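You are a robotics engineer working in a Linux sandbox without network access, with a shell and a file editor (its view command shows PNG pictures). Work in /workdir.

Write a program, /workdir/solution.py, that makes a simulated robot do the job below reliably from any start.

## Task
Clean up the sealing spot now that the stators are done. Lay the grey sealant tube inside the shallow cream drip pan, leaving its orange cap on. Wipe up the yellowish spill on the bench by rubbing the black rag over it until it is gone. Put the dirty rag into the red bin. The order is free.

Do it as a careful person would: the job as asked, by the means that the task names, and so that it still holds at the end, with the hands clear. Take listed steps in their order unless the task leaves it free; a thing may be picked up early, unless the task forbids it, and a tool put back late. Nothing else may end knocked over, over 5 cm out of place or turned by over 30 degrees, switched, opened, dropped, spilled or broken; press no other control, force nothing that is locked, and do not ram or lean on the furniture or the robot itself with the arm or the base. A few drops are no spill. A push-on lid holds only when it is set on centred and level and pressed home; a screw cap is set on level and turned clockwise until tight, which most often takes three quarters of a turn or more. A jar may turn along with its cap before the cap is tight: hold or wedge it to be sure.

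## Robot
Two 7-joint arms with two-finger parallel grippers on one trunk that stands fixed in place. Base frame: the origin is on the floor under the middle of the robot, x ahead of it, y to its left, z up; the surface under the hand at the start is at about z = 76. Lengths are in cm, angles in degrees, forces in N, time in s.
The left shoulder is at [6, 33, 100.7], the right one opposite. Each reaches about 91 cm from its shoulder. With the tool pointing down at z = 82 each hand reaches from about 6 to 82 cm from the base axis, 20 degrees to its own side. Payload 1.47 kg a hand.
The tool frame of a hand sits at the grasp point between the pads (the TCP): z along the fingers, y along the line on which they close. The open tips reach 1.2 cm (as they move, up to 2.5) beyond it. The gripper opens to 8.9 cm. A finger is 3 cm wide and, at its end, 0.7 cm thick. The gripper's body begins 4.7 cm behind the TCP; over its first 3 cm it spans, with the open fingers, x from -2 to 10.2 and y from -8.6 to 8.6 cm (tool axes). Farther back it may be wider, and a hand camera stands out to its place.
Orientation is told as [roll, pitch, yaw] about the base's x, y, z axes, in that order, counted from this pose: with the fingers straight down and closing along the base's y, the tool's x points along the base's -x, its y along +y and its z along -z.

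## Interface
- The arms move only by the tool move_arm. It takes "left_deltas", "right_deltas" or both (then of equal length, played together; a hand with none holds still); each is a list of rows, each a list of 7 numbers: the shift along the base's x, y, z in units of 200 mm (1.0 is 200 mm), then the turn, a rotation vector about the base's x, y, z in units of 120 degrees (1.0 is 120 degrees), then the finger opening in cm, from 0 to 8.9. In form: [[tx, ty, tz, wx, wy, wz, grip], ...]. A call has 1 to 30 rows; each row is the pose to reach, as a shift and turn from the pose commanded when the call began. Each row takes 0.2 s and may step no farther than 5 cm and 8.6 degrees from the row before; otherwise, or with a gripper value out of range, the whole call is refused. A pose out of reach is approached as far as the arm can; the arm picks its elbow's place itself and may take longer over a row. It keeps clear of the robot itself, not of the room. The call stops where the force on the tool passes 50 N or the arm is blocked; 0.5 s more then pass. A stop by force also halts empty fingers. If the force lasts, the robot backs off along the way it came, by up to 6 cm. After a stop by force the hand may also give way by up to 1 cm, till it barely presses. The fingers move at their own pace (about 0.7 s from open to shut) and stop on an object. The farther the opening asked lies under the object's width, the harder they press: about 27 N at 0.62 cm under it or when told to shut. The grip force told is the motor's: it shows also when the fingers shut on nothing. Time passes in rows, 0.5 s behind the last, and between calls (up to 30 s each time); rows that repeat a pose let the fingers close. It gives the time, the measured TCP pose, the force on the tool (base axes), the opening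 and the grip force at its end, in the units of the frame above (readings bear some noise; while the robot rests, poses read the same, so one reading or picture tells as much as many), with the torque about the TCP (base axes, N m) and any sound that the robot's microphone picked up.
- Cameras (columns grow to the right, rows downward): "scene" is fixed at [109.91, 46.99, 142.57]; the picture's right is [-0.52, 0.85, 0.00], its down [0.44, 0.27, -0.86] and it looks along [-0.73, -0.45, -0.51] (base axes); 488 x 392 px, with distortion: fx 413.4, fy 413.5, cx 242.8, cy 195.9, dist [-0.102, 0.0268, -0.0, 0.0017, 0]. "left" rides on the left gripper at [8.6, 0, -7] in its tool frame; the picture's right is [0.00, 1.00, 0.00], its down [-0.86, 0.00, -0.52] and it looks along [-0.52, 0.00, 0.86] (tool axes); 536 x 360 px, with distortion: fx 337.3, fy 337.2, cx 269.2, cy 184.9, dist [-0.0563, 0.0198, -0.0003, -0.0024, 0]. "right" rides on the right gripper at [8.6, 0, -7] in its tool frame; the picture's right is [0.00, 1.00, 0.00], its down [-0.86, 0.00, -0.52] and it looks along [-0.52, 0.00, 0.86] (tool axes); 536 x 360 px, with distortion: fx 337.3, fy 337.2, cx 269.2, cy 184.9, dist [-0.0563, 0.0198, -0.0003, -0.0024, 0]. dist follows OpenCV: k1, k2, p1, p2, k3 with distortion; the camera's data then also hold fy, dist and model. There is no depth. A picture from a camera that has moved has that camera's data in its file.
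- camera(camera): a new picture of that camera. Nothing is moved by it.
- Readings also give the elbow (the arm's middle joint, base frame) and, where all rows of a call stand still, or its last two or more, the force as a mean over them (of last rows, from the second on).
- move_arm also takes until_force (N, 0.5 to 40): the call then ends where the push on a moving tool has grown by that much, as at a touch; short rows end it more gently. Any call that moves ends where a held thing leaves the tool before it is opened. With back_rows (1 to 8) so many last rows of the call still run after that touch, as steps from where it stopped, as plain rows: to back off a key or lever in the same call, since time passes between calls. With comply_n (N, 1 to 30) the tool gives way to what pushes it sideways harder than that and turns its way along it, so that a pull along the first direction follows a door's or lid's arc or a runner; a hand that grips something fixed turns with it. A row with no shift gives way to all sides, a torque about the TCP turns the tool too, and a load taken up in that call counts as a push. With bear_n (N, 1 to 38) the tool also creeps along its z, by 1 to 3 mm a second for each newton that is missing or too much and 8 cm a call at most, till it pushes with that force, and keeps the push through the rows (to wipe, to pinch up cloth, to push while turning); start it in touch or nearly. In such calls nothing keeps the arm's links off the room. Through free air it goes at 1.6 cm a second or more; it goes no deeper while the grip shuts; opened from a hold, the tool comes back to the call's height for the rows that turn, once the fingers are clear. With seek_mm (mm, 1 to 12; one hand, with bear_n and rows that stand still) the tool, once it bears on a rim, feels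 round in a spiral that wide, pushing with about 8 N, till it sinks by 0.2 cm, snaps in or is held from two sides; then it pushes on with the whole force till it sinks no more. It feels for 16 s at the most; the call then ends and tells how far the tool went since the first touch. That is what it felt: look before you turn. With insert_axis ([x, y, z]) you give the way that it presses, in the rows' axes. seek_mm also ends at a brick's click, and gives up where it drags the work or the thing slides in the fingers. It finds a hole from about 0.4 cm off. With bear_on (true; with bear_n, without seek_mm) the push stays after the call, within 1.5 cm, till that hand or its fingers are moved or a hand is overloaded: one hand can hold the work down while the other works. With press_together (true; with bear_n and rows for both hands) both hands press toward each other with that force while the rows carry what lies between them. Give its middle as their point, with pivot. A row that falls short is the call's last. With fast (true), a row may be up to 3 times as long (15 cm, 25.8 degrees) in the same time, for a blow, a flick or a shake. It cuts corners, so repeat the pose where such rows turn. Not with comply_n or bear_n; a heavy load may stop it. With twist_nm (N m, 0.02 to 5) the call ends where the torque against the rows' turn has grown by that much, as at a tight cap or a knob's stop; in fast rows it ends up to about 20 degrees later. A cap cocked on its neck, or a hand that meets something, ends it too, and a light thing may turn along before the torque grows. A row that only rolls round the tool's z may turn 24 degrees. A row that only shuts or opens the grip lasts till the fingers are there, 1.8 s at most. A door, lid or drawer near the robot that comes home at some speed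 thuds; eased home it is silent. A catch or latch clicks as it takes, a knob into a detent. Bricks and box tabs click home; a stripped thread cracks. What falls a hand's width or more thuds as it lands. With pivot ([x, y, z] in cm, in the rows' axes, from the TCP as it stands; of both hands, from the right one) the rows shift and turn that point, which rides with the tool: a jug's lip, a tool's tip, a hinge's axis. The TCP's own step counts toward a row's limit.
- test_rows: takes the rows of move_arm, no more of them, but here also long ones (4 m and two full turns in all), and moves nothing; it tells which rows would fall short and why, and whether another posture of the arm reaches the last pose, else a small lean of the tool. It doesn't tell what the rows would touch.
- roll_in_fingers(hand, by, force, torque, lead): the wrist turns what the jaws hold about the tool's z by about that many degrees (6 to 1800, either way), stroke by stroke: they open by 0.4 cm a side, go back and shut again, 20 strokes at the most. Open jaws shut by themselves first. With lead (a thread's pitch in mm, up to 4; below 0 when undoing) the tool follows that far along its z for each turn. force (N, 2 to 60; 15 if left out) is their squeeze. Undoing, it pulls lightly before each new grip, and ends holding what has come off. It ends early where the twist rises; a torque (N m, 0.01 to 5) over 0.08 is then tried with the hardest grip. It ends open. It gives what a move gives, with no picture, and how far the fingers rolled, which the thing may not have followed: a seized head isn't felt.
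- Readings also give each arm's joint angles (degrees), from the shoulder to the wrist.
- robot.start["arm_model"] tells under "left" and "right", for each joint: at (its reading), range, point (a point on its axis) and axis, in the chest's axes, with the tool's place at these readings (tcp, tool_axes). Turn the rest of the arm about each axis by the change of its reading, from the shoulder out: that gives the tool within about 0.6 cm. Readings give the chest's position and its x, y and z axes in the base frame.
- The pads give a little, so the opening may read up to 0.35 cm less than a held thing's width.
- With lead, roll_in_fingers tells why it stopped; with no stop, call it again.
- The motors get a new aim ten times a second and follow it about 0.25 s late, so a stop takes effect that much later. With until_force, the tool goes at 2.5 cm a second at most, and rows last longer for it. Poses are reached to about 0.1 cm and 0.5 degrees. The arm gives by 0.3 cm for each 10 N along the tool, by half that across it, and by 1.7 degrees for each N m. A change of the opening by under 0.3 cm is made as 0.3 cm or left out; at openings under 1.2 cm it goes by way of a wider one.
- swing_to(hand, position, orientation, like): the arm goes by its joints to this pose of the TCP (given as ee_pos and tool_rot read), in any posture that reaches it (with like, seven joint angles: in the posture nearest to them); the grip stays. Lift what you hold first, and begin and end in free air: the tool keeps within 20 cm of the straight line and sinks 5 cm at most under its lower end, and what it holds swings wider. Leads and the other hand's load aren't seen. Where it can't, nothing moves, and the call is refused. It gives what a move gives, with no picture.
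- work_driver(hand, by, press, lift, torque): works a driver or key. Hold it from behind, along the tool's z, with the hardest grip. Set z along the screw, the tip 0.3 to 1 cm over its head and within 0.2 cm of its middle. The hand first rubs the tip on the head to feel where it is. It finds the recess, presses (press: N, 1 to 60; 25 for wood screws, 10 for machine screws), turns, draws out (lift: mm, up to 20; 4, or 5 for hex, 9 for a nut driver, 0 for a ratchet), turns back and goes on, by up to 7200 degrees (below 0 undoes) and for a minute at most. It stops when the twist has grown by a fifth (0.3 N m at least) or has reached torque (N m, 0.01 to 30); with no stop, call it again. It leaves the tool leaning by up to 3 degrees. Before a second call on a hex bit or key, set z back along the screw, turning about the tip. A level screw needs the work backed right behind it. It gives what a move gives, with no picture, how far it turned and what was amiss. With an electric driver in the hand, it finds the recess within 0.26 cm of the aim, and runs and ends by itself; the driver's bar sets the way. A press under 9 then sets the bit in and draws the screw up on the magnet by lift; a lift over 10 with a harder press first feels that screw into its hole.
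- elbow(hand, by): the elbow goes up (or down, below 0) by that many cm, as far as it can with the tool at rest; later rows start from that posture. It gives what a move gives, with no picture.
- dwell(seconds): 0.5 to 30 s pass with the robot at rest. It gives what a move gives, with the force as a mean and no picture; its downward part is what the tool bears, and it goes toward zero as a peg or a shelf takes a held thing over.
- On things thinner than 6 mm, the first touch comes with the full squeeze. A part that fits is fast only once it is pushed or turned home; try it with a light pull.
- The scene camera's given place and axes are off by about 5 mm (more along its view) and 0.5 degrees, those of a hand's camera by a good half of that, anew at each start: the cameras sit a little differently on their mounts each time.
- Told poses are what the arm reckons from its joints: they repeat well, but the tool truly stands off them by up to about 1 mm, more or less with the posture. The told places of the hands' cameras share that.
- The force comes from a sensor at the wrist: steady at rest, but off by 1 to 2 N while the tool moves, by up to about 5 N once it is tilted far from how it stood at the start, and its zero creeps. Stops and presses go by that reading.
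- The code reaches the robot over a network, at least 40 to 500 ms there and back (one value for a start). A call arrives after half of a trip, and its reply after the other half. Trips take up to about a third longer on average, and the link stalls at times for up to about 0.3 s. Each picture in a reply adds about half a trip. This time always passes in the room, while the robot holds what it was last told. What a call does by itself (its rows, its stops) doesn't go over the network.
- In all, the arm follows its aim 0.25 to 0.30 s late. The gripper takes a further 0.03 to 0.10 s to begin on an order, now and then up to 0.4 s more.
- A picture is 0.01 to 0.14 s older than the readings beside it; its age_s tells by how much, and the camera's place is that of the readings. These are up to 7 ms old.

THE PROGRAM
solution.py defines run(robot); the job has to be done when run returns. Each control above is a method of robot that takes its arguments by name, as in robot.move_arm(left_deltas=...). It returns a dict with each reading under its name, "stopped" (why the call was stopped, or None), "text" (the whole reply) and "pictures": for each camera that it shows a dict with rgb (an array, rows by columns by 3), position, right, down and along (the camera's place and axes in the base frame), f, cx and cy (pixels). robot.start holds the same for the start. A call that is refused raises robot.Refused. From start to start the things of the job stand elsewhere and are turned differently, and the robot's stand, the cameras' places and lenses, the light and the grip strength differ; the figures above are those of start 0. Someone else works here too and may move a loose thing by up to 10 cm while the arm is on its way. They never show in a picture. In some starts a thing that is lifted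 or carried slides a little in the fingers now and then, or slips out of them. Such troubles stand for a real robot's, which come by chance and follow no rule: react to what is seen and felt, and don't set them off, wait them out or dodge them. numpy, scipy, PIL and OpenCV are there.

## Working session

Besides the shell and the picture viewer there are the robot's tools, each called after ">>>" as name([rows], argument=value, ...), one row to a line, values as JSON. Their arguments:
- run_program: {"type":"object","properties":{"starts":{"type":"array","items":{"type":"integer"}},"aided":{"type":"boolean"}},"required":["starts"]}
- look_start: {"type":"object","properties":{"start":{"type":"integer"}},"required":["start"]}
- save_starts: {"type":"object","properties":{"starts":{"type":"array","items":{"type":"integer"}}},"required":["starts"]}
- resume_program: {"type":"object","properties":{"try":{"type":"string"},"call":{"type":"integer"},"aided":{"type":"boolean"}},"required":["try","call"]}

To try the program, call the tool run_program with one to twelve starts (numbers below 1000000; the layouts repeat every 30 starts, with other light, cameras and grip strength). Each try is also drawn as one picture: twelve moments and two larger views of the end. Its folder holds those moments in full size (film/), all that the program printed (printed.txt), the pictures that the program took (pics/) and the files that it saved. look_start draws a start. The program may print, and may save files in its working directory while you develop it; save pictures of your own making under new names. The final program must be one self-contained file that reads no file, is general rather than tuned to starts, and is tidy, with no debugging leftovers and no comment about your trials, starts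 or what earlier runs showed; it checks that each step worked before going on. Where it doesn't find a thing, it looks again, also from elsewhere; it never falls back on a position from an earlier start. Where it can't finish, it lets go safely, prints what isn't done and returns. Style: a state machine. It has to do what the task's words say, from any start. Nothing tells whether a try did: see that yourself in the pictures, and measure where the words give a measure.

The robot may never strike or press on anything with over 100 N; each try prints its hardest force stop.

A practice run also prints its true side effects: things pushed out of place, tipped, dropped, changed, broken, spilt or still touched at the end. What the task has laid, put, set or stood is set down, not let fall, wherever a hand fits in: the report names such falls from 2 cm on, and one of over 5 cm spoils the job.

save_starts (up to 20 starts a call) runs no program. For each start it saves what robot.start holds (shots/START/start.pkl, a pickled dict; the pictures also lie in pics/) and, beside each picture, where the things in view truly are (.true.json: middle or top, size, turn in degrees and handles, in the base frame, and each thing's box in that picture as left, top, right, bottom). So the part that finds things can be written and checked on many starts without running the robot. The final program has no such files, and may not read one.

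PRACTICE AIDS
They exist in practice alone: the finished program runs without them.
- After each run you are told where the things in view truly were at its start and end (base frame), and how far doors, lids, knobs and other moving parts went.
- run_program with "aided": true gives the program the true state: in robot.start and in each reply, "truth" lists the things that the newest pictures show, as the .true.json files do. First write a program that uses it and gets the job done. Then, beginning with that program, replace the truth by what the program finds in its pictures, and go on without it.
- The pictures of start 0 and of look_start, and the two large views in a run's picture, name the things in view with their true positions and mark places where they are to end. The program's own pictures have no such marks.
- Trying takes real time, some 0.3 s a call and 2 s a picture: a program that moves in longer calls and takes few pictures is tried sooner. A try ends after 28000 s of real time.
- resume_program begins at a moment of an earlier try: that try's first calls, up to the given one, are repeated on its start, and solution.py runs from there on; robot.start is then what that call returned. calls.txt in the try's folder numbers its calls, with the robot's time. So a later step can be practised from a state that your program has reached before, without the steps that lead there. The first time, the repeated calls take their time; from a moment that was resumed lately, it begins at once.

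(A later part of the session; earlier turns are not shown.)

```bash
cd /workdir; cat src/d_job.py
```

```text
# ---------------------------------------------------------------------------------------------- planning

def tube_lies_in(tube, pan):
    outline = tube.point(np.array([-0.5, -0.5, 0.5]) * TUBE_LENGTH, np.array([-0.5, 0.5, 0.0]) * TUBE_TAIL_WIDTH)
    return pan.outside(outline, PAN_SIZE).max() < -0.7


def pinch_place(rag, facing, bin_place, pan):
    """Where to pinch the rag: near its middle, facing about as wished, with the gripper clear of bin and pan."""
    half = RAG_OPENING / 2 + 4.2
    body = np.array([-2.0, -2.0, 2.0, 2.0, 10.5, 10.5]), np.array([-half, half, -half, half, -2.5, 2.5])
    tips = np.array([-1.5, 1.5, -1.5, 1.5]), np.array([-1, -1, 1, 1]) * RAG_OPENING / 2

    def room(place, size, points):
        edge = place.outside(points, size) if place else np.array([np.inf])
        return max(edge.min(), -edge.max() - 0.5)

    def cost(place):
        off_cloth = np.linalg.norm(place.point(*tips)[:, None] - rag.points[::3], axis=-1).min(axis=1).mean()
        cramped = (max(0.0, 1.2 - room(bin_place, BIN_SIZE, place.point(*body)))
                   + max(0.0, 1.5 - room(pan, PAN_SIZE, place.point(*tips))))
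        return distance(place.xy, rag.xy) + abs(fold(place.yaw - facing)) / 30 + 2 * off_cloth + 5 * cramped

    inner = rag.points[rag.depths > min(1.5, 0.7 * rag.depths.max())]
    return min((Place(xy, fold(facing + turn)) for xy in inner[::max(1, len(inner) // 120)]
                for turn in (0, 20, -20, 45, -45, 90)), key=cost)


def rim_pinch_place(rag, bin_place):
    """Where to pinch a rag that hangs over the bin's rim: on the rim, closing along it."""
    edge = np.abs(bin_place.outside(rag.points, BIN_SIZE) + 0.3)
    on_rim = rag.points[edge < edge.min() + 0.4]
    xy = on_rim[np.linalg.norm(on_rim - on_rim.mean(axis=0), axis=1).argmin()]
    along, across = np.abs(bin_place.local(xy)) - BIN_SIZE / 2
    return Place(xy, fold(bin_place.yaw + (0.0 if along > across else 90.0)))


def lanes(points, stroke, margin, pan):
    """Strokes to and fro over the points, lane by lane across them and back, kept off the pan."""
    frame = Place(points.mean(axis=0), stroke)
    low, high = frame.local(points).min(axis=0) - margin, frame.local(points).max(axis=0) + margin
    across = np.linspace(low[1], high[1], int(np.ceil((high[1] - low[1]) / LANE)) + 1)
    ends = np.array([low[0] - OVERRUN, high[0] + OVERRUN])
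    way = [frame.point(along, offset) for k, offset in enumerate([*across, *across[::-1]])
           for along in (ends if k % 2 == 0 else ends[::-1])]
    return [keep_off(xy, pan, PAN_SIZE, 2.0) for xy in way]


def keep_off(xy, place, size, gap):
    """The nearest point that lies at least `gap` outside the rectangle, if that has been seen."""
    if place is None:
        return xy
    local = place.local(xy)
    side = int(np.argmax(np.abs(local) - size / 2))
    local[side] = np.copysign(max(abs(local[side]), size[side] / 2 + gap), local[side])
    return place.point(*local)


# ---------------------------------------------------------------------------------------------- the job

class Part(Enum):
    TUBE = "laying the tube in the drip pan"
    SPILL = "wiping up the spill"
    RAG = "putting the rag into the red bin"


class Lying(Enum):
    IN_BIN = auto()
    ON_RIM = auto()
    ELSEWHERE = auto()


class State(Enum):
    PREPARE = auto()
    CHOOSE = auto()
    SEEK_TUBE = auto()
    TAKE_TUBE = auto()
    LAY_TUBE = auto()
    SEEK_SPILL = auto()
    SEEK_RAG = auto()
    TAKE_RAG = auto()
    WIPE = auto()
    CHECK_SPILL = auto()
    BIN_RAG = auto()
    SET_DOWN = auto()
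    REVIEW = auto()
    RECOVER = auto()
    FINISH = auto()
    END = auto()


class Job:
    """The state machine. Each state is the method of the same name, which returns the next state."""

    def __init__(self, robot):
        self.rig = Rig(robot)
        self.hand = None            # the working hand; the other one is parked
        self.load = None            # what it holds: Part.TUBE, Part.RAG or None
        self.taken_from = None      # the pose in which the load was picked up
        self.part = Part.TUBE
        self.done, self.reviewed = set(), False
        self.setbacks, self.visits = Counter(), Counter()
        self.tube = self.pan = self.rag = self.bin = self.spill = self.watch = None
        self.pinch = self.residue = self.rag_home = None
        self.bin_views = []
        self.hand_over = False
        self.pinch_z = BENCH_Z
        self.clean_checks = self.misses = 0
        self.last_view = None

    def run(self):
        state = State.PREPARE
        while state is not State.END:
            self.visits[state] += 1
            try:
                if self.visits[state] > MAX_VISITS and state not in (State.CHOOSE, State.RECOVER):
                    raise Trouble("tried too often")
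                state = getattr(self, state.name.lower())()
            except (Trouble, self.rig.robot.Refused) as trouble:
                print(f"{state.name}: {trouble}")
                self.setbacks[self.part] += 1
                hopeless = sum(self.setbacks.values()) > (len(Part) + 1) * MAX_SETBACKS
                state = State.END if state is State.FINISH else State.FINISH if hopeless else State.RECOVER
        for part in Part:
            print(f"{'Done' if part in self.done else 'NOT done'}: {part.value}")

    # ------------------------------------------------------------------ overall states

    def prepare(self):
        """Parks one hand and takes a first look over the bench with the other."""
        self.rig.move("left", parking("left"))
        self.employ("right")
        view = self.rig.look("right")
        self.tube, self.pan, self.rag = find_tube(view), find_pan(view), find_rag(view)
        self.spill = find_spill(view, self.pan)
        return State.CHOOSE

    def choose(self):
        pending = [part for part in Part if part not in self.done and self.setbacks[part] < MAX_SETBACKS]
        self.part = pending[0] if pending else None
        if self.load is not None:
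            if self.part is None or (self.part is Part.TUBE) != (self.load is Part.TUBE):
                return State.SET_DOWN
            return {Part.TUBE: State.LAY_TUBE, Part.SPILL: State.WIPE, Part.RAG: State.BIN_RAG}[self.part]
        if self.part is None:
            return State.FINISH if self.reviewed or self.setbacks[None] > 1 else State.REVIEW
        if self.part is Part.TUBE:
            return State.SEEK_TUBE
        return State.SEEK_SPILL if self.part is Part.SPILL and self.watch is None else State.SEEK_RAG

    def review(self):
        """Looks at the earlier results once more, with the hand empty, and reopens any part that doesn't hold."""
        results = {}
        if Part.SPILL in self.done:
            self.employ(self.nearer_hand(self.spill.xy))
            self.rig.travel(self.hand, overlook(self.spill.xy, 30.0), OPEN)
            _, self.residue = self.watch.inspect([self.rig.look(self.hand)])
            results[Part.SPILL] = len(self.residue) == 0
        if Part.TUBE in self.done:
            self.locate_tube_and_pan()
            results[Part.TUBE] = tube_lies_in(self.tube, self.pan)
        failed = {part for part, good in results.items() if not good}
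        self.done -= failed
        self.setbacks.update(failed)
        self.reviewed = not failed
        return State.CHOOSE

    def recover(self):
        """Finds out whether the hand still holds its load; if not, it opens and goes back up."""
        if self.hand is None:
            return State.PREPARE
        self.rig.reading = self.rig.robot.dwell(seconds=0.5)
        if self.load is not None and not self.holds(self.load):
            self.load = None
        if self.load is None:
            self.release()
            self.rig.swing(self.hand, self.lookouts(self.hand)[0], WORK_POSTURE)
        return State.CHOOSE

    def set_down(self):
        """Lays the load back on the bench, for the other hand or because its part is given up."""
        spot, level = self.taken_from, self.taken_from.position[2] + TUBE_LIFT
        if self.load is Part.RAG:
            xy = keep_off(keep_off(self.rag_home, self.pan, PAN_SIZE, 6.0), self.bin, BIN_SIZE, 10.0)
            spot, level = Pose(at(xy, BENCH_Z + TIP + 1.0), attitude(0.0)), RIM_CARRY_Z
            self.rag = Place(xy, 0.0)
        self.rig.rise(self.hand, level)
        self.rig.move(self.hand, spot.lifted(level), spot.lifted(spot.position[2] + TUBE_LIFT), step=3.0)
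        self.rig.touch(self.hand, spot.position[2], 3.0)
        self.release()
        return State.CHOOSE

    def finish(self):
        """Leaves the hand empty and well above the bench."""
        if self.load is not None:
            self.rig.touch(self.hand, BENCH_Z + TIP, 3.0)
            self.release()
        if self.hand is not None:
            self.rig.rise(self.hand, SWING_Z)
        return State.END

    # ------------------------------------------------------------------ the tube

    def seek_tube(self):
        self.locate_tube_and_pan()
        if tube_lies_in(self.tube, self.pan):
            self.done.add(Part.TUBE)
            return State.CHOOSE
        return State.TAKE_TUBE

    def take_tube(self):
        """Goes down on the tube in stages, looking at it at each, and grips its barrel."""
        def over_tube(z):
            return Pose(at(self.tube.point(TUBE_GRIP_AT), z), attitude(fold(self.tube.yaw)))

        hand = self.hand
        self.rig.travel(hand, over_tube(BENCH_Z + 12.0), TUBE_OPENINGS[0])
        self.follow_tube()
        self.rig.move(hand, over_tube(BENCH_Z + 6.5))
        self.follow_tube()
        for opening in TUBE_OPENINGS:
            self.rig.move(hand, over_tube(BENCH_Z + 6.0), grip=opening)
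            if not self.rig.touch(hand, TUBE_GRIP_Z, 4.0):
                break
        else:
            if self.rig.height(hand) > TUBE_GRIP_Z + 1.6:
                raise Trouble("the fingers met something above the tube")
            self.rig.withdraw(hand, 0.25)
        self.rig.set_grip(hand, TUBE_SQUEEZE)
        self.load, self.taken_from = Part.TUBE, self.rig.pose(hand)
        if not self.holds(Part.TUBE):
            raise Trouble("the fingers missed the tube's barrel")
        return State.LAY_TUBE

    def lay_tube(self):
        """Carries the tube low over the bench and lays it slantwise in the middle of the pan."""
        hand = self.hand
        level, floor_z = self.taken_from.position[2] + TUBE_LIFT, TUBE_GRIP_Z + PAN_FLOOR
        self.rig.rise(hand, level, step=1.5)
        self.follow_pan()
        self.rig.move(hand, self.pose_over_pan(level), step=2.5)
        if self.follow_pan():
            return State.LAY_TUBE
        self.rig.touch(hand, floor_z - 1.0, 3.0)
        if self.follow_pan():
            return State.LAY_TUBE
        if self.rig.height(hand) > floor_z + 0.6:
            self.rig.touch(hand, floor_z, 8.0)
        if not self.holds(Part.TUBE):
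            raise Trouble("the tube is no longer in the hand")
        self.release()
        self.tube = self.pan
        return State.SEEK_TUBE

    def pose_over_pan(self, z):
        """The tube lies across the arm's direction, so that the hand can lean about it to reach a far pan."""
        outward = bearing(self.pan.xy - SHOULDER[self.hand])
        facing = max((fold(self.pan.yaw + slant) for slant in (-TUBE_SLANT, TUBE_SLANT)),
                     key=lambda yaw: abs(fold(yaw - outward)))
        ahead = TUBE_GRIP_AT if abs(self.tube.yaw - fold(self.tube.yaw)) < 90 else -TUBE_GRIP_AT
        for lean, short in ((0.0, 0.0), (0.0, 1.5), (12.0, 1.5), (22.0, 1.5), (30.0, 2.0)):
            roll = Rotation.from_rotvec(at(unit(fold(facing, outward - 90.0)), 0.0) * lean, degrees=True)
            xy = self.pan.xy + ahead * unit(facing) - short * unit(outward)
            if self.rig.reaches(self.hand, Pose(at(xy + unit(outward), z), roll * attitude(facing))):
                return Pose(at(xy, z), roll * attitude(facing))
        raise Trouble("the pan is out of reach")

    # ------------------------------------------------------------------ the spill

    def seek_spill(self):
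        """Looks at the spill from close by and remembers the bench round it."""
        self.spill = self.look_closely("the spill", lambda view: find_spill(view, self.pan), self.spill, 30.0)
        self.watch = SpillWatch(self.last_view, self.spill, self.pan)
        self.residue = self.spill.points
        return State.CHOOSE

    def wipe(self):
        """Rubs the rag over the whole of the spill's place and over any smears beside it."""
        hand = self.hand
        if distance(self.spill.xy, SHOULDER[hand]) > UPRIGHT_REACH:
            return State.SET_DOWN
        self.follow_pan()
        way = lanes(np.concatenate([self.spill.points, self.residue]), self.watch.stroke,
                    0.5 * self.clean_checks, self.pan)
        turn = attitude(self.watch.stroke)
        self.carry(Pose(at(self.spill.xy, RAG_CARRY_Z), turn))
        self.check_rag_held()
        self.rig.move(hand, Pose(at(self.spill.xy, BENCH_Z + 5.5), turn), step=2.5)
        if not self.rig.touch(hand, BENCH_Z + 1.0, 5.0) or self.rig.height(hand) > BENCH_Z + TIP + 1.5:
            raise Trouble("the rag did not meet the bench where it should")
        self.rig.rub(hand, [*way, self.spill.xy], WIPE_FORCE)
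        self.rig.rise(hand, RAG_CARRY_Z, step=2.5)
        return State.CHECK_SPILL

    def check_spill(self):
        """Looks past the rag at the wiped place. It counts as clean once two rounds in a row left nothing."""
        views, shown = [], 0.0
        for offset, height in (((-5.0, 15.0), 28.0), ((-5.0, 21.0), 30.0), ((3.0, 15.0), 30.0)):
            self.rig.move(self.hand, overlook(self.spill.xy + np.multiply(offset, (1, -SIDE[self.hand])), height))
            views.append(self.rig.look(self.hand))
            shown, self.residue = self.watch.inspect(views)
            if shown > 0.9 or len(self.residue):
                break
        else:
            shown, self.residue = self.watch.inspect([*views, self.rig.look("scene")])
        self.clean_checks = 0 if len(self.residue) else self.clean_checks + 1
        if self.clean_checks >= (2 if shown > 0.9 else 4):
            self.done.add(Part.SPILL)
        return State.CHOOSE

    # ------------------------------------------------------------------ the rag

    def seek_rag(self):
        """Finds the rag, at the bin or on the bench, and plans where to pinch it."""
        where = self.rag_at_bin()
        if where is Lying.ELSEWHERE:
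            near = self.rag and self.rag.xy
            self.rag = self.look_closely("the rag", lambda view: find_rag(view, near), self.rag, 36.0)
            if self.bin.outside(self.rag.points, BIN_SIZE).min() < 0.0:
                where = self.rag_at_bin()
        if where is Lying.IN_BIN and self.part is Part.RAG:
            self.done.add(Part.RAG)
            return State.CHOOSE
        self.done.discard(Part.RAG)
        if where is Lying.ON_RIM:
            self.pinch, self.pinch_z = rim_pinch_place(self.rag, self.bin), BENCH_Z + BIN_HEIGHT
        else:
            facing = self.rag.yaw + 90.0 * (self.misses % 2)
            self.pinch, self.pinch_z = pinch_place(self.rag, facing, self.bin, self.pan), BENCH_Z
        if self.rag_home is None:
            self.rag_home = self.rag.xy
        self.employ(self.hand_for_rag())
        return State.TAKE_RAG

    def take_rag(self):
        """Sets the open fingers on the rag and draws them shut over the surface, which gathers a fold."""
        hand = self.hand
        self.rig.travel(hand, Pose(at(self.pinch.xy, self.pinch_z + 7.5), attitude(self.pinch.yaw)), RAG_OPENING)
        self.follow_rag()
        if not self.rig.touch(hand, self.pinch_z + 0.5, 4.0) or self.rig.height(hand) > self.pinch_z + 4.0:
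            self.misses += 1
            raise Trouble("the fingers did not meet the rag where they should")
        self.follow_rag()
        self.rig.set_grip(hand, 0.0, rows=7, bear_n=4.0)
        self.load, self.taken_from = Part.RAG, self.rig.pose(hand)
        self.rig.rise(hand, self.pinch_z + RAG_CARRY_Z - BENCH_Z, step=2.0)
        self.check_rag_held()
        return State.CHOOSE

    def bin_rag(self):
        """Lowers the rag into the middle of the bin, looking at the bin on the way, and lets go on its floor."""
        hand = self.hand
        self.follow_bin()
        turn = self.turn_for_bin()
        if turn is None:
            if hand == self.nearer_hand(self.bin.xy):
                raise Trouble("the bin is out of reach")
            self.hand_over = True
            return State.SET_DOWN
        over_bin = Pose(at(self.bin.xy, RIM_CARRY_Z), turn)
        self.rig.rise(hand, RIM_CARRY_Z)
        self.carry(over_bin)
        self.check_rag_held()
        for z in (BENCH_Z + 16.0, BENCH_Z + 11.0):
            if self.follow_bin():
                return State.BIN_RAG
            self.rig.move(hand, over_bin.lifted(z), step=2.0)
        if self.follow_bin():
            return State.BIN_RAG
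        self.rig.touch(hand, BIN_RELEASE_Z, 4.0)
        if self.follow_bin():
            return State.BIN_RAG
        if self.rig.height(hand) > BIN_RELEASE_Z + 2.0:
            raise Trouble("the hand met something above the bin's floor")
        self.release()
        self.rag = self.bin
        return State.SEEK_RAG

    # ------------------------------------------------------------------ hands

    @staticmethod
    def nearer_hand(xy):
        return min(SIDE, key=lambda hand: distance(xy, SHOULDER[hand]))

    def hand_for_rag(self):
        """The hand that should take the rag: the one that can use it, if it gets at it."""
        if self.part is Part.SPILL:
            wanted = self.nearer_hand(self.spill.xy)
        else:
            wanted = self.nearer_hand(self.bin.xy) if self.hand_over else self.hand
        return wanted if distance(self.pinch.xy, SHOULDER[wanted]) < UPRIGHT_REACH else OTHER[wanted]

    def employ(self, hand):
        """Makes this the working hand, high over its side of the bench, and parks the other."""
        if hand != self.hand:
            if self.hand is not None:
                self.rig.swing(self.hand, parking(self.hand), PARK_POSTURE)
            self.rig.swing(hand, self.lookouts(hand)[0], WORK_POSTURE)
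            self.hand = hand

    def holds(self, load):
        opening = self.rig.opening(self.hand)
        if load is Part.TUBE:
            return TUBE_WIDTHS[0] < opening < TUBE_WIDTHS[1]
        return opening > RAG_THICKNESS or shows_cloth(self.rig.look(self.hand), self.rig.pose(self.hand))

    def check_rag_held(self):
        if not self.holds(Part.RAG):
            self.misses += 1
            raise Trouble("the rag is not in the hand")

    def release(self):
        """Opens the fingers a little and draws them out of whatever they held."""
        self.rig.set_grip(self.hand, max(self.rig.grip[self.hand], RELEASE_OPENING), rows=3)
        self.load = None
        self.rig.withdraw(self.hand, 3.5)
        self.rig.rise(self.hand, RIM_CARRY_Z, step=2.5)

    def carry(self, goal):
        """Takes the hanging rag to the goal, passing in front of the pan and not over it."""
        here = self.rig.pose(self.hand).position
        way = [goal]
        if self.pan and self.pan.outside(np.linspace(here[:2], goal.position[:2], 12), PAN_SIZE).min() < 3.0:
            front = max(self.pan.xy[0] - PAN_SIZE.max() / 2 - 5.0, self.rag_home[0])
            way = [Pose(np.array([min(front, x), y, goal.position[2]]), goal.turn) for x, y, _ in (here, goal.position)]
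            way.append(goal)
        self.rig.move(self.hand, *way, step=3.0)

    def turn_for_bin(self):
        """The most upright tool turn, lengthwise in the bin, with which the hand gets there; None if none does."""
        outward = bearing(self.bin.xy - SHOULDER[self.hand])
        lengthwise = fold(self.bin.yaw, outward)
        beyond = self.bin.xy + 1.5 * unit(outward)
        for lean in (0.0, 12.0, 24.0, 32.0, 40.0):
            for twist in (10.0, 25.0):
                turn = attitude(lengthwise + np.clip(outward - lengthwise, -twist, twist), lean)
                if self.rig.reaches(self.hand, *(Pose(at(beyond, z), turn) for z in (RIM_CARRY_Z, BIN_RELEASE_Z))):
                    return turn
        return None

    # ------------------------------------------------------------------ looking

    @staticmethod
    def lookouts(hand):
        return [overlook((x, y * SIDE[hand]), height) for x, y, height in LOOKOUTS]

    def search(self, name, finder, near, height):
        """Looks for a thing from above where it was last seen, then from the lookouts."""
        poses = [overlook(near.xy, height)] if near else []
        for pose in poses + self.lookouts(self.hand):
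            if self.rig.reaches(self.hand, *self.rig.route(self.hand, pose)):
                self.rig.travel(self.hand, pose, OPEN)
                self.last_view = self.rig.look(self.hand)
                found = finder(self.last_view)
                if found:
                    return found
        raise Trouble(f"can't find {name}")

    def look_closely(self, name, finder, near, height):
        """Searches for a thing and, if it was seen from aside, looks again from right above it."""
        found = self.search(name, finder, near, height)
        if distance(self.last_view.middle(), found.xy) > 6.0:
            found = self.search(name, finder, found, height)
        return found

    def locate_tube_and_pan(self):
        """Finds both afresh, and learns from the pan by how much the scene camera is off."""
        def both(view):
            seen["the tube"] = find_tube(view) or seen["the tube"]
            seen["the pan"] = find_pan(view) or seen["the pan"]
            return all(seen.values())

        seen = {"the tube": None, "the pan": None}
        known = [place.xy for place in (self.tube, self.pan) if place]
        middle = Place(np.mean(known, axis=0), 0.0) if known else None
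        if middle:
            self.employ(self.nearer_hand(middle.xy))
        self.search("the tube and the pan", both, middle, 42.0)
        self.tube, self.pan = seen.values()
        from_scene = find_pan(self.rig.look("scene"), self.pan)
        if from_scene and from_scene.agrees(self.pan, 4.0, 6.0):
            self.rig.scene_error += from_scene.xy - self.pan.xy

    def follow_tube(self):
        view = self.rig.look(self.hand)
        seen = find_tube(view)
        if seen and seen.agrees(self.tube, 2.0, 12.0):
            self.tube = seen
        elif seen or not shows_band(view, self.tube):
            self.tube = seen or self.tube
            raise Trouble("the tube is no longer where it was")

    def follow_rag(self):
        near_pinch = self.rag.points[np.linalg.norm(self.rag.points - self.pinch.xy, axis=1) < 9.0]
        if dark_share(self.rig.look(self.hand), near_pinch, self.pinch_z + 1.2) < 0.7:
            raise Trouble("the rag is no longer where it was")

    def follow_pan(self):
        """Looks at the pan again. Tells whether it has been moved."""
        if self.pan is None:
            return False
        seen = find_pan(self.rig.look("scene"), self.pan) or find_pan(self.rig.look(self.hand), self.pan)
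        moved = seen is not None and not seen.agrees(self.pan, 1.2, 6.0)
        if moved:
            self.pan = seen
        return moved

    def follow_bin(self):
        """Looks at the bin again. Tells whether it has been moved."""
        views = [self.rig.look(hand) for hand in SIDE]
        seen = find_bin(views, self.bin) or find_bin([self.rig.look("scene")], self.bin)
        if seen is None and self.load is None:
            seen = self.search("the bin", lambda view: find_bin([view]), self.bin, 40.0)
        if seen is None:
            raise Trouble("can't see the bin")
        moved = self.bin is None or not seen.agrees(self.bin, 1.8, 10.0)
        self.bin, self.bin_views = seen if moved else self.bin, views
        return moved

    def rag_at_bin(self):
        """Looks at the bin and tells how the rag lies to it."""
        self.follow_bin()
        views = sorted(self.bin_views, key=lambda view: distance(view.origin[:2], self.bin.xy))
        sights = [sight for sight in (find_rag_at_bin(view, self.bin) for view in views) if sight[0]]
        if not sights:
            return Lying.ELSEWHERE
        self.rag, hangs_over = sights[0]
        return Lying.ON_RIM if hangs_over else Lying.IN_BIN


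def run(robot):
    Job(robot).run()
```

```bash
cd /workdir; cat src/e_debug.py; cat src/scen_body.py; cat mkscen.py; cat shots.py offline.py truth.py; ls runs
```

```text
# ---- development only
import builtins, pickle, time as _time
_LOG = open('log.txt', 'w')
def _log(*a): builtins.print(*a, file=_LOG, flush=True)
def _f(p): return None if p is None else f"({p.xy[0]:.1f},{p.xy[1]:.1f},{p.yaw:.0f})"
_SHOTS = []
class _Spy:
    def __init__(s, r): s._r = r; s.start = r.start; s.Refused = r.Refused; s.n = 0
    def __getattr__(s, k):
        f = getattr(s._r, k)
        def g(**kw):
            s.n += 1
            try: o = f(**kw)
            except Exception as e: _log('   ', s.n, k, 'EXC', e); raise
            if k == 'test_rows': _log('   ', s.n, k, o['text'][:150].replace('\n', ' '))
            elif k != 'camera':
                h = kw.get('hand') or ('left' if 'left_deltas' in kw else 'right')
                extra = [l[:260] for l in o['text'].split('\n') if l and not l.startswith(('left', 'right', 'chest', 'time_s')) and 'as much as was' not in l]
                _log('   ', s.n, k, h[0], len(kw.get(h + '_deltas', [])), {a: b for a, b in kw.items() if a in ('until_force', 'bear_n')} or '', 't', o['time_s'], [round(a, 1) for a in o[h + '_ee_pos']], [round(a) for a in o[h + '_tool_rot']], 'F', o[h + '_contact_force'], 'w', o[h + '_opening'], o[h + '_finger_force'], 'j', [round(a) for a in o[h + '_joint angles']], 'TOUCH' if o['stopped'] else '', extra or '')
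            return o
        return g
def _wrap(name):
    f = getattr(Job, name)
    def g(s):
        _log(name.upper(), 'tube', _f(s.tube), 'pan', _f(s.pan), 'rag', _f(s.rag), 'bin', _f(s.bin), 'spill', _f(s.spill), 'pinch', _f(s.pinch), 'res', None if s.residue is None else len(s.residue), 'clean', s.clean_checks)
        s.rig.tag = name
        try: return f(s)
        except Exception as e: _log('  TROUBLE', repr(e)); raise
    setattr(Job, name, g)
for _s in State:
    if _s not in (State.END, State.CHOOSE): _wrap(_s.name.lower())
_look = Rig.look
def _look2(s, c):
    v = _look(s, c)
    _SHOTS.append(dict(tag=s.tag, cam=c, n=s.robot.n, pic=v.picture, white=s.white[c], read={k: x for k, x in s.reading.items() if k not in ('pictures', 'truth', 'text')}))
    return v
Rig.look = _look2
def run(robot):
    job = Job(_Spy(robot))
    try: job.run()
    finally:
        builtins.print('visits', {k.name: v for k, v in job.visits.items() if v > 1 and k is not State.CHOOSE}, 't', job.rig.reading['time_s'])
        for e in _SHOTS: e['pic'] = {**e['pic'], 'rgb': cv2.imencode('.png', e['pic']['rgb'])[1]}
        pickle.dump(_SHOTS, open('shots.pkl', 'wb'))
_run0 = run
def _once(cls, name, new):
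    old = getattr(cls, name)
    def g(s, *a, **k):
        setattr(cls, name, old)
        return new(s, old, *a, **k)
    setattr(cls, name, g)
def _skip(*parts):
    def prep(s, old):
        r = old(s); s.done |= set(parts); return r
    _once(Job, 'prepare', prep)
    Job.review = lambda s: (setattr(s, 'reviewed', True), State.CHOOSE)[1]
def _drop(s, w=3.0):
    g = s.rig.grip[s.hand]
    s.rig.set_grip(s.hand, w); s.rig.set_grip(s.hand, w, rows=3)
    if s.rig.height(s.hand) < 82: s.rig.rise(s.hand, 86)
    s.rig.set_grip(s.hand, g)
    raise Trouble('injected slip')
def _drop_tube_at(fn):
    def lay(s, old):
        s.rig.rise(s.hand, 82.85, step=1.5); xy, yaw = fn(s)
        s.rig.move(s.hand, Pose(at(xy, 82.85), attitude(yaw / 2)), Pose(at(xy, 82.85), attitude(yaw)), step=2.5); _drop(s, 4.0)
    _once(Job, 'lay_tube', lay)
def _drop_rag_at(fn, state='bin_rag'):
    def f(s, old):
        s.follow_bin(); xy, z, yaw = fn(s)
        s.rig.rise(s.hand, z); s.rig.move(s.hand, Pose(at(xy, z), attitude(yaw)), step=3); _drop(s)
    _once(Job, state, f)
def run(robot):
    name = _TABLE.get(round(robot.start['pictures']['scene']['position'][0], 2), 'none')
    print('scenario', name)
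    T, S, R = Part.TUBE, Part.SPILL, Part.RAG
    if name == 'tubeonly': _skip(S, R)
    if name == 'relay':
        _skip(T, S); old = Job.turn_for_bin
        Job.turn_for_bin = lambda s: None if s.hand == 'right' else old(s)
    if name == 'tuberim': _skip(S, R); _drop_tube_at(lambda s: (s.pan.xy + [-9.5, -5.0], -25))
    if name == 'tuberim2': _skip(S, R); _drop_tube_at(lambda s: (s.pan.xy + [-6.0, -5.0], -35))
    if name == 'tubeback': _skip(S, R); _drop_tube_at(lambda s: (s.tube.xy + [0.0, -6.0], -120))
    if name == 'tubebeside': _skip(S, R); _drop_tube_at(lambda s: (s.pan.xy + [-6.0, -14.3], 0))
    if name == 'tuberag': _skip(S, R); _drop_tube_at(lambda s: (s.rag.xy + [0.0, -7.0], -20))
    if name == 'panlean':
        _skip(S, R); old = Rig.reaches; c = [0]
        def pp(s, old_):
            return old_(s)
        old_pose = Job.pose_over_pan
        def pose(s, z):
            c[0] = 0
            def r(rig, hand, *p):
                c[0] += 1; return c[0] > 3 and old(rig, hand, *p)
            Rig.reaches = r
            try: return old_pose(s, z)
            finally: Rig.reaches = old
        Job.pose_over_pan = pose
    if name == 'panmoved':
        _skip(S, R)
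        def fp(s, old): s.pan = Place(s.pan.xy + [-6, 6], s.pan.yaw + 10); return False
        _once(Job, 'follow_pan', fp)
    if name == 'ragrim': _skip(T, S); _drop_rag_at(lambda s: (s.bin.point(-11.0 * np.sign(s.bin.yaw), 0), 96, 70))
    if name == 'ragrim2': _skip(T, S); _drop_rag_at(lambda s: (s.bin.point(-13.5 * np.sign(s.bin.yaw), 0), 96, 60))
    if name == 'ragrim3': _skip(T, S); _drop_rag_at(lambda s: (s.bin.point(-8.5 * np.sign(s.bin.yaw), 0), 96, 60))
    if name == 'ragpan': _skip(S); _drop_rag_at(lambda s: (s.pan.xy + [-10, 0], 92, 0))
    if name == 'ragwipe':
        _skip(R)
        def rub(rig, old, hand, pts, f):
            old(rig, hand, pts[:3], f); rig.set_grip(hand, 3.0); rig.rise(hand, 86); rig.set_grip(hand, 0.0); raise Trouble('injected slip')
        _once(Rig, 'rub', rub)
    if name == 'emptypinch':
        _skip(T, S)
        def take(s, old):
            s.pinch = Place(s.pinch.xy + [2, -11], 0.0); f = Job.follow_rag; Job.follow_rag = lambda s: None
            try: return old(s)
            finally: Job.follow_rag = f
        _once(Job, 'take_rag', take)
    if name == 'binmoved':
        _skip(T, S)
        def b(s, old):
            def fb(s, old2): old2(s); s.bin = Place(s.bin.xy + [4, -5], s.bin.yaw); return False
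            _once(Job, 'follow_bin', fb); return old(s)
        _once(Job, 'bin_rag', b)
    _run0(robot)
import sys,pickle
from truth import load
table={}
for a in sys.argv[1:]:
    n,name=a.split('='); table[round(load(int(n))['pictures']['scene']['position'][0],2)]=name
open('src/f_scen.py','w').write(f"_TABLE={table!r}\n"+open('src/scen_body.py').read())
import pickle,sys,cv2,numpy as np,glob
def loadshots(d):
    S=pickle.load(open(d+'/shots.pkl','rb'))
    for e in S: e['pic']['rgb']=cv2.imdecode(e['pic']['rgb'],cv2.IMREAD_COLOR)
    return S
def show(items,out='view/s.png',cols=4,scale=0.7):
    ims=[]
    for label,rgb in items:
        im=np.ascontiguousarray(rgb[:,:,::-1]); im=cv2.copyMakeBorder(im,0,max(0,392-im.shape[0]),0,max(0,536-im.shape[1]),cv2.BORDER_CONSTANT)[:392,:536]
        im=cv2.resize(im,None,fx=scale,fy=scale,interpolation=cv2.INTER_AREA)
        cv2.putText(im,label,(4,14),0,0.5,(255,0,255),1); ims.append(im)
    while len(ims)%cols: ims.append(np.zeros_like(ims[0]))
    cv2.imwrite(out,np.vstack([np.hstack(ims[i:i+cols]) for i in range(0,len(ims),cols)]))
if __name__=='__main__':
    d=sys.argv[1]; tags=sys.argv[2].split(','); cams=sys.argv[3].split(',') if len(sys.argv)>3 else ['left','right','scene']
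    lo=int(sys.argv[4]) if len(sys.argv)>4 else 0
    show([(f"{e['n']} {e['tag']} {e['cam']}",e['pic']['rgb']) for e in loadshots(d) if (e['tag'] in tags or tags==['all']) and e['cam'] in cams and e['n']>=lo][:16])
import glob,pickle,cv2,numpy as np
import vis
from vis import *
from shots import loadshots,show
class FakeRig(Rig):
    def __init__(s,read): s.reading=read
def view_of(e):
    r=FakeRig(e['read'])
    return View(e['pic'],e['white'],[p for h in SIDE for p in r.outline(h,whole=h!=e['cam'])])
import json,pickle
def truth(i):
    T={}
    for c in ['scene','right','left']:
        for t in json.load(open(f'shots/{i}/pics/000_{c}.true.json'))['things']:
            T.setdefault(t['name'],t)
    return T
def load(i): return pickle.load(open(f'shots/{i}/start.pkl','rb'))
if __name__=='__main__':
  for i in range(30):
    T=truth(i); s=load(i)
    t=T['sealant tube'];p=T['drip pan'];r=T['rag'];b=T['reject bin'];c=T.get('nozzle cap',{})
    print(i,'tube',t['centre'],t['size'],t['yaw'],t['tilt'],'cap',c.get('centre'),'| pan',p['centre'],p['size'],p['yaw'],'| rag',r['centre'],r['top_z'],r['lies_open'],'| bin',b['centre'],b['size'],b['yaw'])
  print(set(n for i in range(30) for n in truth(i)))
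003_start0
004_start0
005_start0
006_start0
007_start1
007_start10
007_start11
007_start13
007_start2
007_start3
007_start4
007_start5
007_start6
007_start7
007_start8
007_start9
008_start1
008_start11
008_start13
008_start3
010_start3
011_start1
011_start12
011_start14
011_start15
011_start16
011_start17
011_start18
011_start9
012_start16
012_start20
012_start21
012_start22
012_start24
012_start25
012_start26
012_start27
012_start28
```

```bash
cd /workdir; python3 shots.py runs/012_start21 seek_tube,take_tube right,left; cp view/s.png view/a.png; python3 shots.py runs/012_start25 seek_tube,take_tube right,left; cat runs/012_start21/log.txt | cut -c1-170 | head -60
```

```text
PREPARE tube None pan None rag None bin None spill None pinch None res None clean 0
    1 move_arm l 14  t 4.3 [36.0, 62.0, 110.1] [-35, 0, 0] F [0.7, -0.9, -0.2] w 8.89 0.1 j [80, -81, -53, 78, -43, 130, -168]  
    2 swing_to r 0  t 8.9 [48.2, -12.0, 113.6] [0, 31, -180] F [0.7, -0.3, -1.5] w 8.89 0.2 j [30, -21, 3, 121, -18, 55, 40]  
SEEK_TUBE tube (49.2,-17.8,-1) pan (67.4,-8.7,-88) rag (49.3,1.4,34) bin None spill (59.8,-28.9,-74) pinch None res None clean 0
    4 test_rows every row is in reach
    5 move_arm r 4  t 11.8 [54.6, -13.3, 107.6] [0, 31, -180] F [1.0, -0.5, -1.7] w 8.89 0.0 j [27, -11, 0, 122, -20, 43, 38]  
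TAKE_TUBE tube (49.2,-17.7,-1) pan (67.5,-8.7,-89) rag (49.3,1.4,34) bin None spill (59.8,-28.9,-74) pinch None res None clean 0
    8 move_arm r 6  t 15.3 [50.6, -17.7, 88.0] [0, 0, 178] F [0.1, 0.1, -0.1] w 5.19 0.0 j [24, 7, -6, 124, 1, 49, 20]  
    10 move_arm r 2  t 17.1 [50.5, -17.9, 82.5] [0, 0, 179] F [-0.3, 0.3, 0.0] w 5.19 0.0 j [24, 12, -5, 127, 2, 41, 18]  
    12 move_arm r 1  t 18.6 [50.5, -17.8, 82.0] [0, 0, 179] F [-0.1, 0.2, 0.2] w 5.19 0.1 j [24, 12, -5, 128, 1, 39, 19]  
    13 move_arm r 7 {'until_force': 4.0} t 20.9 [50.4, -17.8, 78.8] [0, 0, 179] F [-0.4, 0.4, -0.1] w 5.19 0.1 j [24, 17, -5, 129, 2, 34, 19]  
    14 move_arm r 1  t 22.4 [50.4, -17.8, 78.8] [0, 0, 179] F [-0.2, 0.2, 0.2] w 2.75 22.3 j [24, 17, -5, 129, 2, 34, 19]  
    15 move_arm r 3  t 23.8 [50.4, -17.9, 82.9] [0, 0, 179] F [-0.5, 0.2, -0.6] w 2.75 22.5 j [24, 11, -5, 128, 1, 40, 19]  
    16 move_arm r 17  t 28.1 [49.0, -23.8, 82.9] [0, 0, 60] F [0.1, -0.1, -0.7] w 2.75 22.7 j [28, 7, -16, 134, 3, 39, 130]  
    17 move_arm r 1  t 29.4 [49.0, -23.8, 82.9] [0, 0, 60] F [0.1, -0.1, -0.1] w 4.05 0.1 j [28, 7, -16, 134, 3, 39, 130]  
    18 move_arm r 3  t 30.8 [49.0, -23.8, 82.9] [0, 0, 60] F [0.1, 0.1, 0.0] w 4.05 0.0 j [28, 7, -16, 134, 3, 39, 130]  
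    19 move_arm r 1  t 32.1 [49.0, -23.8, 82.9] [0, 0, 60] F [0.0, 0.0, 0.0] w 1.85 0.0 j [28, 7, -16, 134, 3, 39, 130]  
RECOVER tube (49.0,-17.8,-1) pan (67.5,-8.7,-89) rag (49.3,1.4,34) bin None spill (59.8,-28.9,-74) pinch None res None clean 0
    20 dwell r 0  t 33.4 [49.0, -23.8, 82.9] [0, 0, 60] F [0.0, 0.1, -0.3] w 1.85 0.0 j [28, 7, -16, 134, 3, 39, 130]  
    21 move_arm r 3  t 35.0 [49.0, -23.8, 82.9] [0, 0, 60] F [0.1, 0.1, 0.0] w 4.51 0.1 j [28, 7, -16, 134, 3, 39, 130]  
    22 move_arm r 2  t 36.3 [49.0, -23.8, 86.4] [0, 0, 60] F [-0.2, 0.1, 0.0] w 4.51 0.0 j [28, 3, -16, 132, 1, 45, 131]  
    23 move_arm r 4  t 37.9 [49.0, -23.8, 96.0] [0, 0, 60] F [-0.3, 0.3, 0.0] w 4.49 0.1 j [28, -5, -15, 124, -2, 61, 133]  
    24 move_arm r 3  t 39.4 [49.0, -23.8, 104.0] [0, 0, 60] F [-0.2, 0.0, 0.0] w 4.49 0.0 j [27, -8, -14, 113, -2, 74, 134]  
    25 swing_to r 0  t 42.3 [48.2, -12.1, 113.6] [0, 31, 180] F [0.5, -0.6, -1.5] w 4.51 0.0 j [30, -21, 3, 121, -18, 55, 40]  
SEEK_TUBE tube (49.0,-17.8,-1) pan (67.5,-8.7,-89) rag (49.3,1.4,34) bin None spill (59.8,-28.9,-74) pinch None res None clean 0
    26 test_rows every row is in reach
    27 move_arm r 4  t 44.3 [54.5, -13.3, 107.6] [0, 31, -180] F [0.7, -0.3, -1.5] w 8.89 0.0 j [27, -11, -1, 122, -20, 43, 37]  
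    29 test_rows every row is in reach
    30 move_arm r 4  t 47.0 [48.2, -11.9, 113.6] [0, 31, 180] F [1.0, -0.3, -1.7] w 8.89 0.0 j [29, -21, 4, 121, -18, 55, 40]  
TAKE_TUBE tube (51.2,-22.8,-125) pan (67.2,-9.0,-89) rag (49.3,1.4,34) bin None spill (59.8,-28.9,-74) pinch None res None clean 0
    33 move_arm r 10  t 51.4 [50.4, -24.1, 88.0] [0, 0, -125] F [-0.1, 0.2, 0.1] w 5.19 0.0 j [32, 4, -21, 128, 2, 48, -45]  
    35 move_arm r 2  t 53.2 [50.3, -24.4, 82.5] [0, 0, -125] F [-0.2, 0.2, 0.5] w 5.19 0.1 j [31, 10, -20, 131, 5, 40, -48]  
    37 move_arm r 1  t 54.8 [50.4, -24.4, 82.0] [0, 0, -126] F [-0.3, 0.1, 0.1] w 5.19 0.0 j [31, 11, -20, 132, 6, 39, -47]  
    38 move_arm r 7 {'until_force': 4.0} t 57.0 [50.5, -24.4, 78.9] [0, 0, -126] F [-0.2, 0.0, 0.0] w 5.19 0.0 j [33, 15, -22, 132, 10, 34, -50]  
    39 move_arm r 1  t 58.5 [50.5, -24.4, 78.9] [0, 0, -126] F [-0.1, 0.1, 0.5] w 2.73 21.7 j [33, 15, -22, 132, 10, 34, -50]  
LAY_TUBE tube (51.3,-23.2,-126) pan (67.2,-9.0,-89) rag (49.3,1.4,34) bin None spill (59.8,-28.9,-74) pinch None res None clean 0
    40 move_arm r 3  t 60.0 [50.4, -24.4, 82.9] [0, 0, -126] F [0.1, 0.2, -0.5] w 2.73 21.8 j [34, 10, -23, 131, 6, 40, -47]  
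    42 test_rows every row is in reach
    43 move_arm r 15  t 64.7 [66.3, -7.8, 82.9] [0, 0, 126] F [0.0, 0.0, -0.4] w 2.73 21.6 j [43, 49, -31, 75, 25, 63, 64]  
    45 move_arm r 10 {'until_force': 3.0} t 68.0 [66.3, -7.7, 79.4] [0, 0, 126] F [0.0, 0.3, -0.4] w 2.73 21.2 j [42, 51, -29, 76, 26, 60, 63] TOUCH 
    47 move_arm r 3  t 70.3 [66.3, -7.8, 79.5] [0, 0, 126] F [0.1, 0.1, -0.1] w 4.49 0.1 j [42, 51, -29, 76, 26, 60, 63]  
    48 move_arm r 2  t 71.5 [66.3, -7.7, 82.9] [0, 0, 126] F [-0.1, 0.0, 0.4] w 4.49 0.0 j [43, 48, -30, 75, 25, 63, 64]  
    49 move_arm r 6  t 73.6 [61.3, -9.8, 96.0] [0, 0, 126] F [-0.1, 0.1, 0.1] w 4.49 0.0 j [49, 30, -34, 83, 17, 72, 67]  
SEEK_TUBE tube (67.2,-9.0,-89) pan (67.2,-9.0,-89) rag (49.3,1.4,34) bin None spill (59.8,-28.9,-74) pinch None res None clean 0
    50 test_rows every row is in reach
    51 move_arm r 10  t 76.8 [63.5, -8.9, 107.6] [0, 31, 180] F [0.6, -0.3, -1.6] w 8.89 0.0 j [57, 9, -33, 101, -12, 44, 32]  
TAKE_TUBE tube (59.1,1.2,-49) pan (67.6,-8.7,-89) rag (49.3,1.4,34) bin None spill (59.8,-28.9,-74) pinch None res None clean 0
    54 move_arm r 10  t 81.2 [60.1, 0.1, 88.0] [0, 0, 130] F [-0.2, 0.2, 0.1] w 5.19 0.1 j [52, 40, -29, 79, 20, 66, 70]  
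    56 move_arm r 2  t 83.0 [60.2, 0.3, 82.5] [0, 0, 130] F [-0.2, 0.2, -0.1] w 5.19 0.0 j [52, 44, -29, 82, 23, 60, 69]  
    58 move_arm r 1  t 84.7 [60.1, 0.3, 82.0] [0, 0, 131] F [0.1, 0.4, 0.3] w 5.19 0.2 j [52, 45, -28, 82, 23, 59, 68]  
    59 move_arm r 7 {'until_force': 4.0} t 86.9 [60.1, 0.2, 79.8] [0, 0, 131] F [-0.4, 0.0, 0.7] w 5.19 0.1 j [52, 46, -28, 83, 24, 56, 68] TOUCH 
    60 move_arm r 1  t 88.5 [60.1, 0.2, 82.0] [0, 0, 131] F [-0.3, 0.2, -0.2] w 4.2 0.1 j [52, 45, -28, 82, 23, 59, 68]  
    61 move_arm r 7 {'until_force': 4.0} t 90.6 [60.1, 0.3, 80.0] [0, 0, 131] F [-0.3, -0.2, 0.6] w 4.2 0.2 j [51, 46, -27, 83, 23, 57, 68] TOUCH 
    62 move_arm r 1  t 91.7 [60.1, 0.3, 80.2] [0, 0, 131] F [0.0, -0.3, 0.1] w 4.2 0.1 j [52, 46, -27, 83, 23, 57, 68]  
    63 move_arm r 1  t 92.9 [60.1, 0.3, 80.2] [0, 0, 131] F [-0.2, -0.2, 0.0] w 1.8 0.1 j [52, 46, -27, 83, 23, 57, 68]  
  TROUBLE Trouble("the fingers missed the tube's barrel")
RECOVER tube (59.1,1.4,-50) pan (67.6,-8.7,-89) rag (49.3,1.4,34) bin None spill (59.8,-28.9,-74) pinch None res None clean 0
    64 dwell r 0  t 94.3 [60.1, 0.3, 80.2] [0, 0, 131] F [0.1, -0.2, 0.0] w 1.8 0.0 j [52, 46, -27, 83, 23, 57, 68]  
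    65 move_arm r 3  t 96.3 [60.1, 0.3, 80.2] [0, 0, 131] F [-0.2, -0.2, -0.3] w 4.49 0.1 j [52, 46, -27, 83, 23, 57, 68]  
    66 move_arm r 2  t 97.6 [60.1, 0.3, 83.7] [0, 0, 131] F [-0.2, 0.3, 0.1] w 4.49 0.1 j [52, 43, -28, 82, 22, 60, 69]  
```

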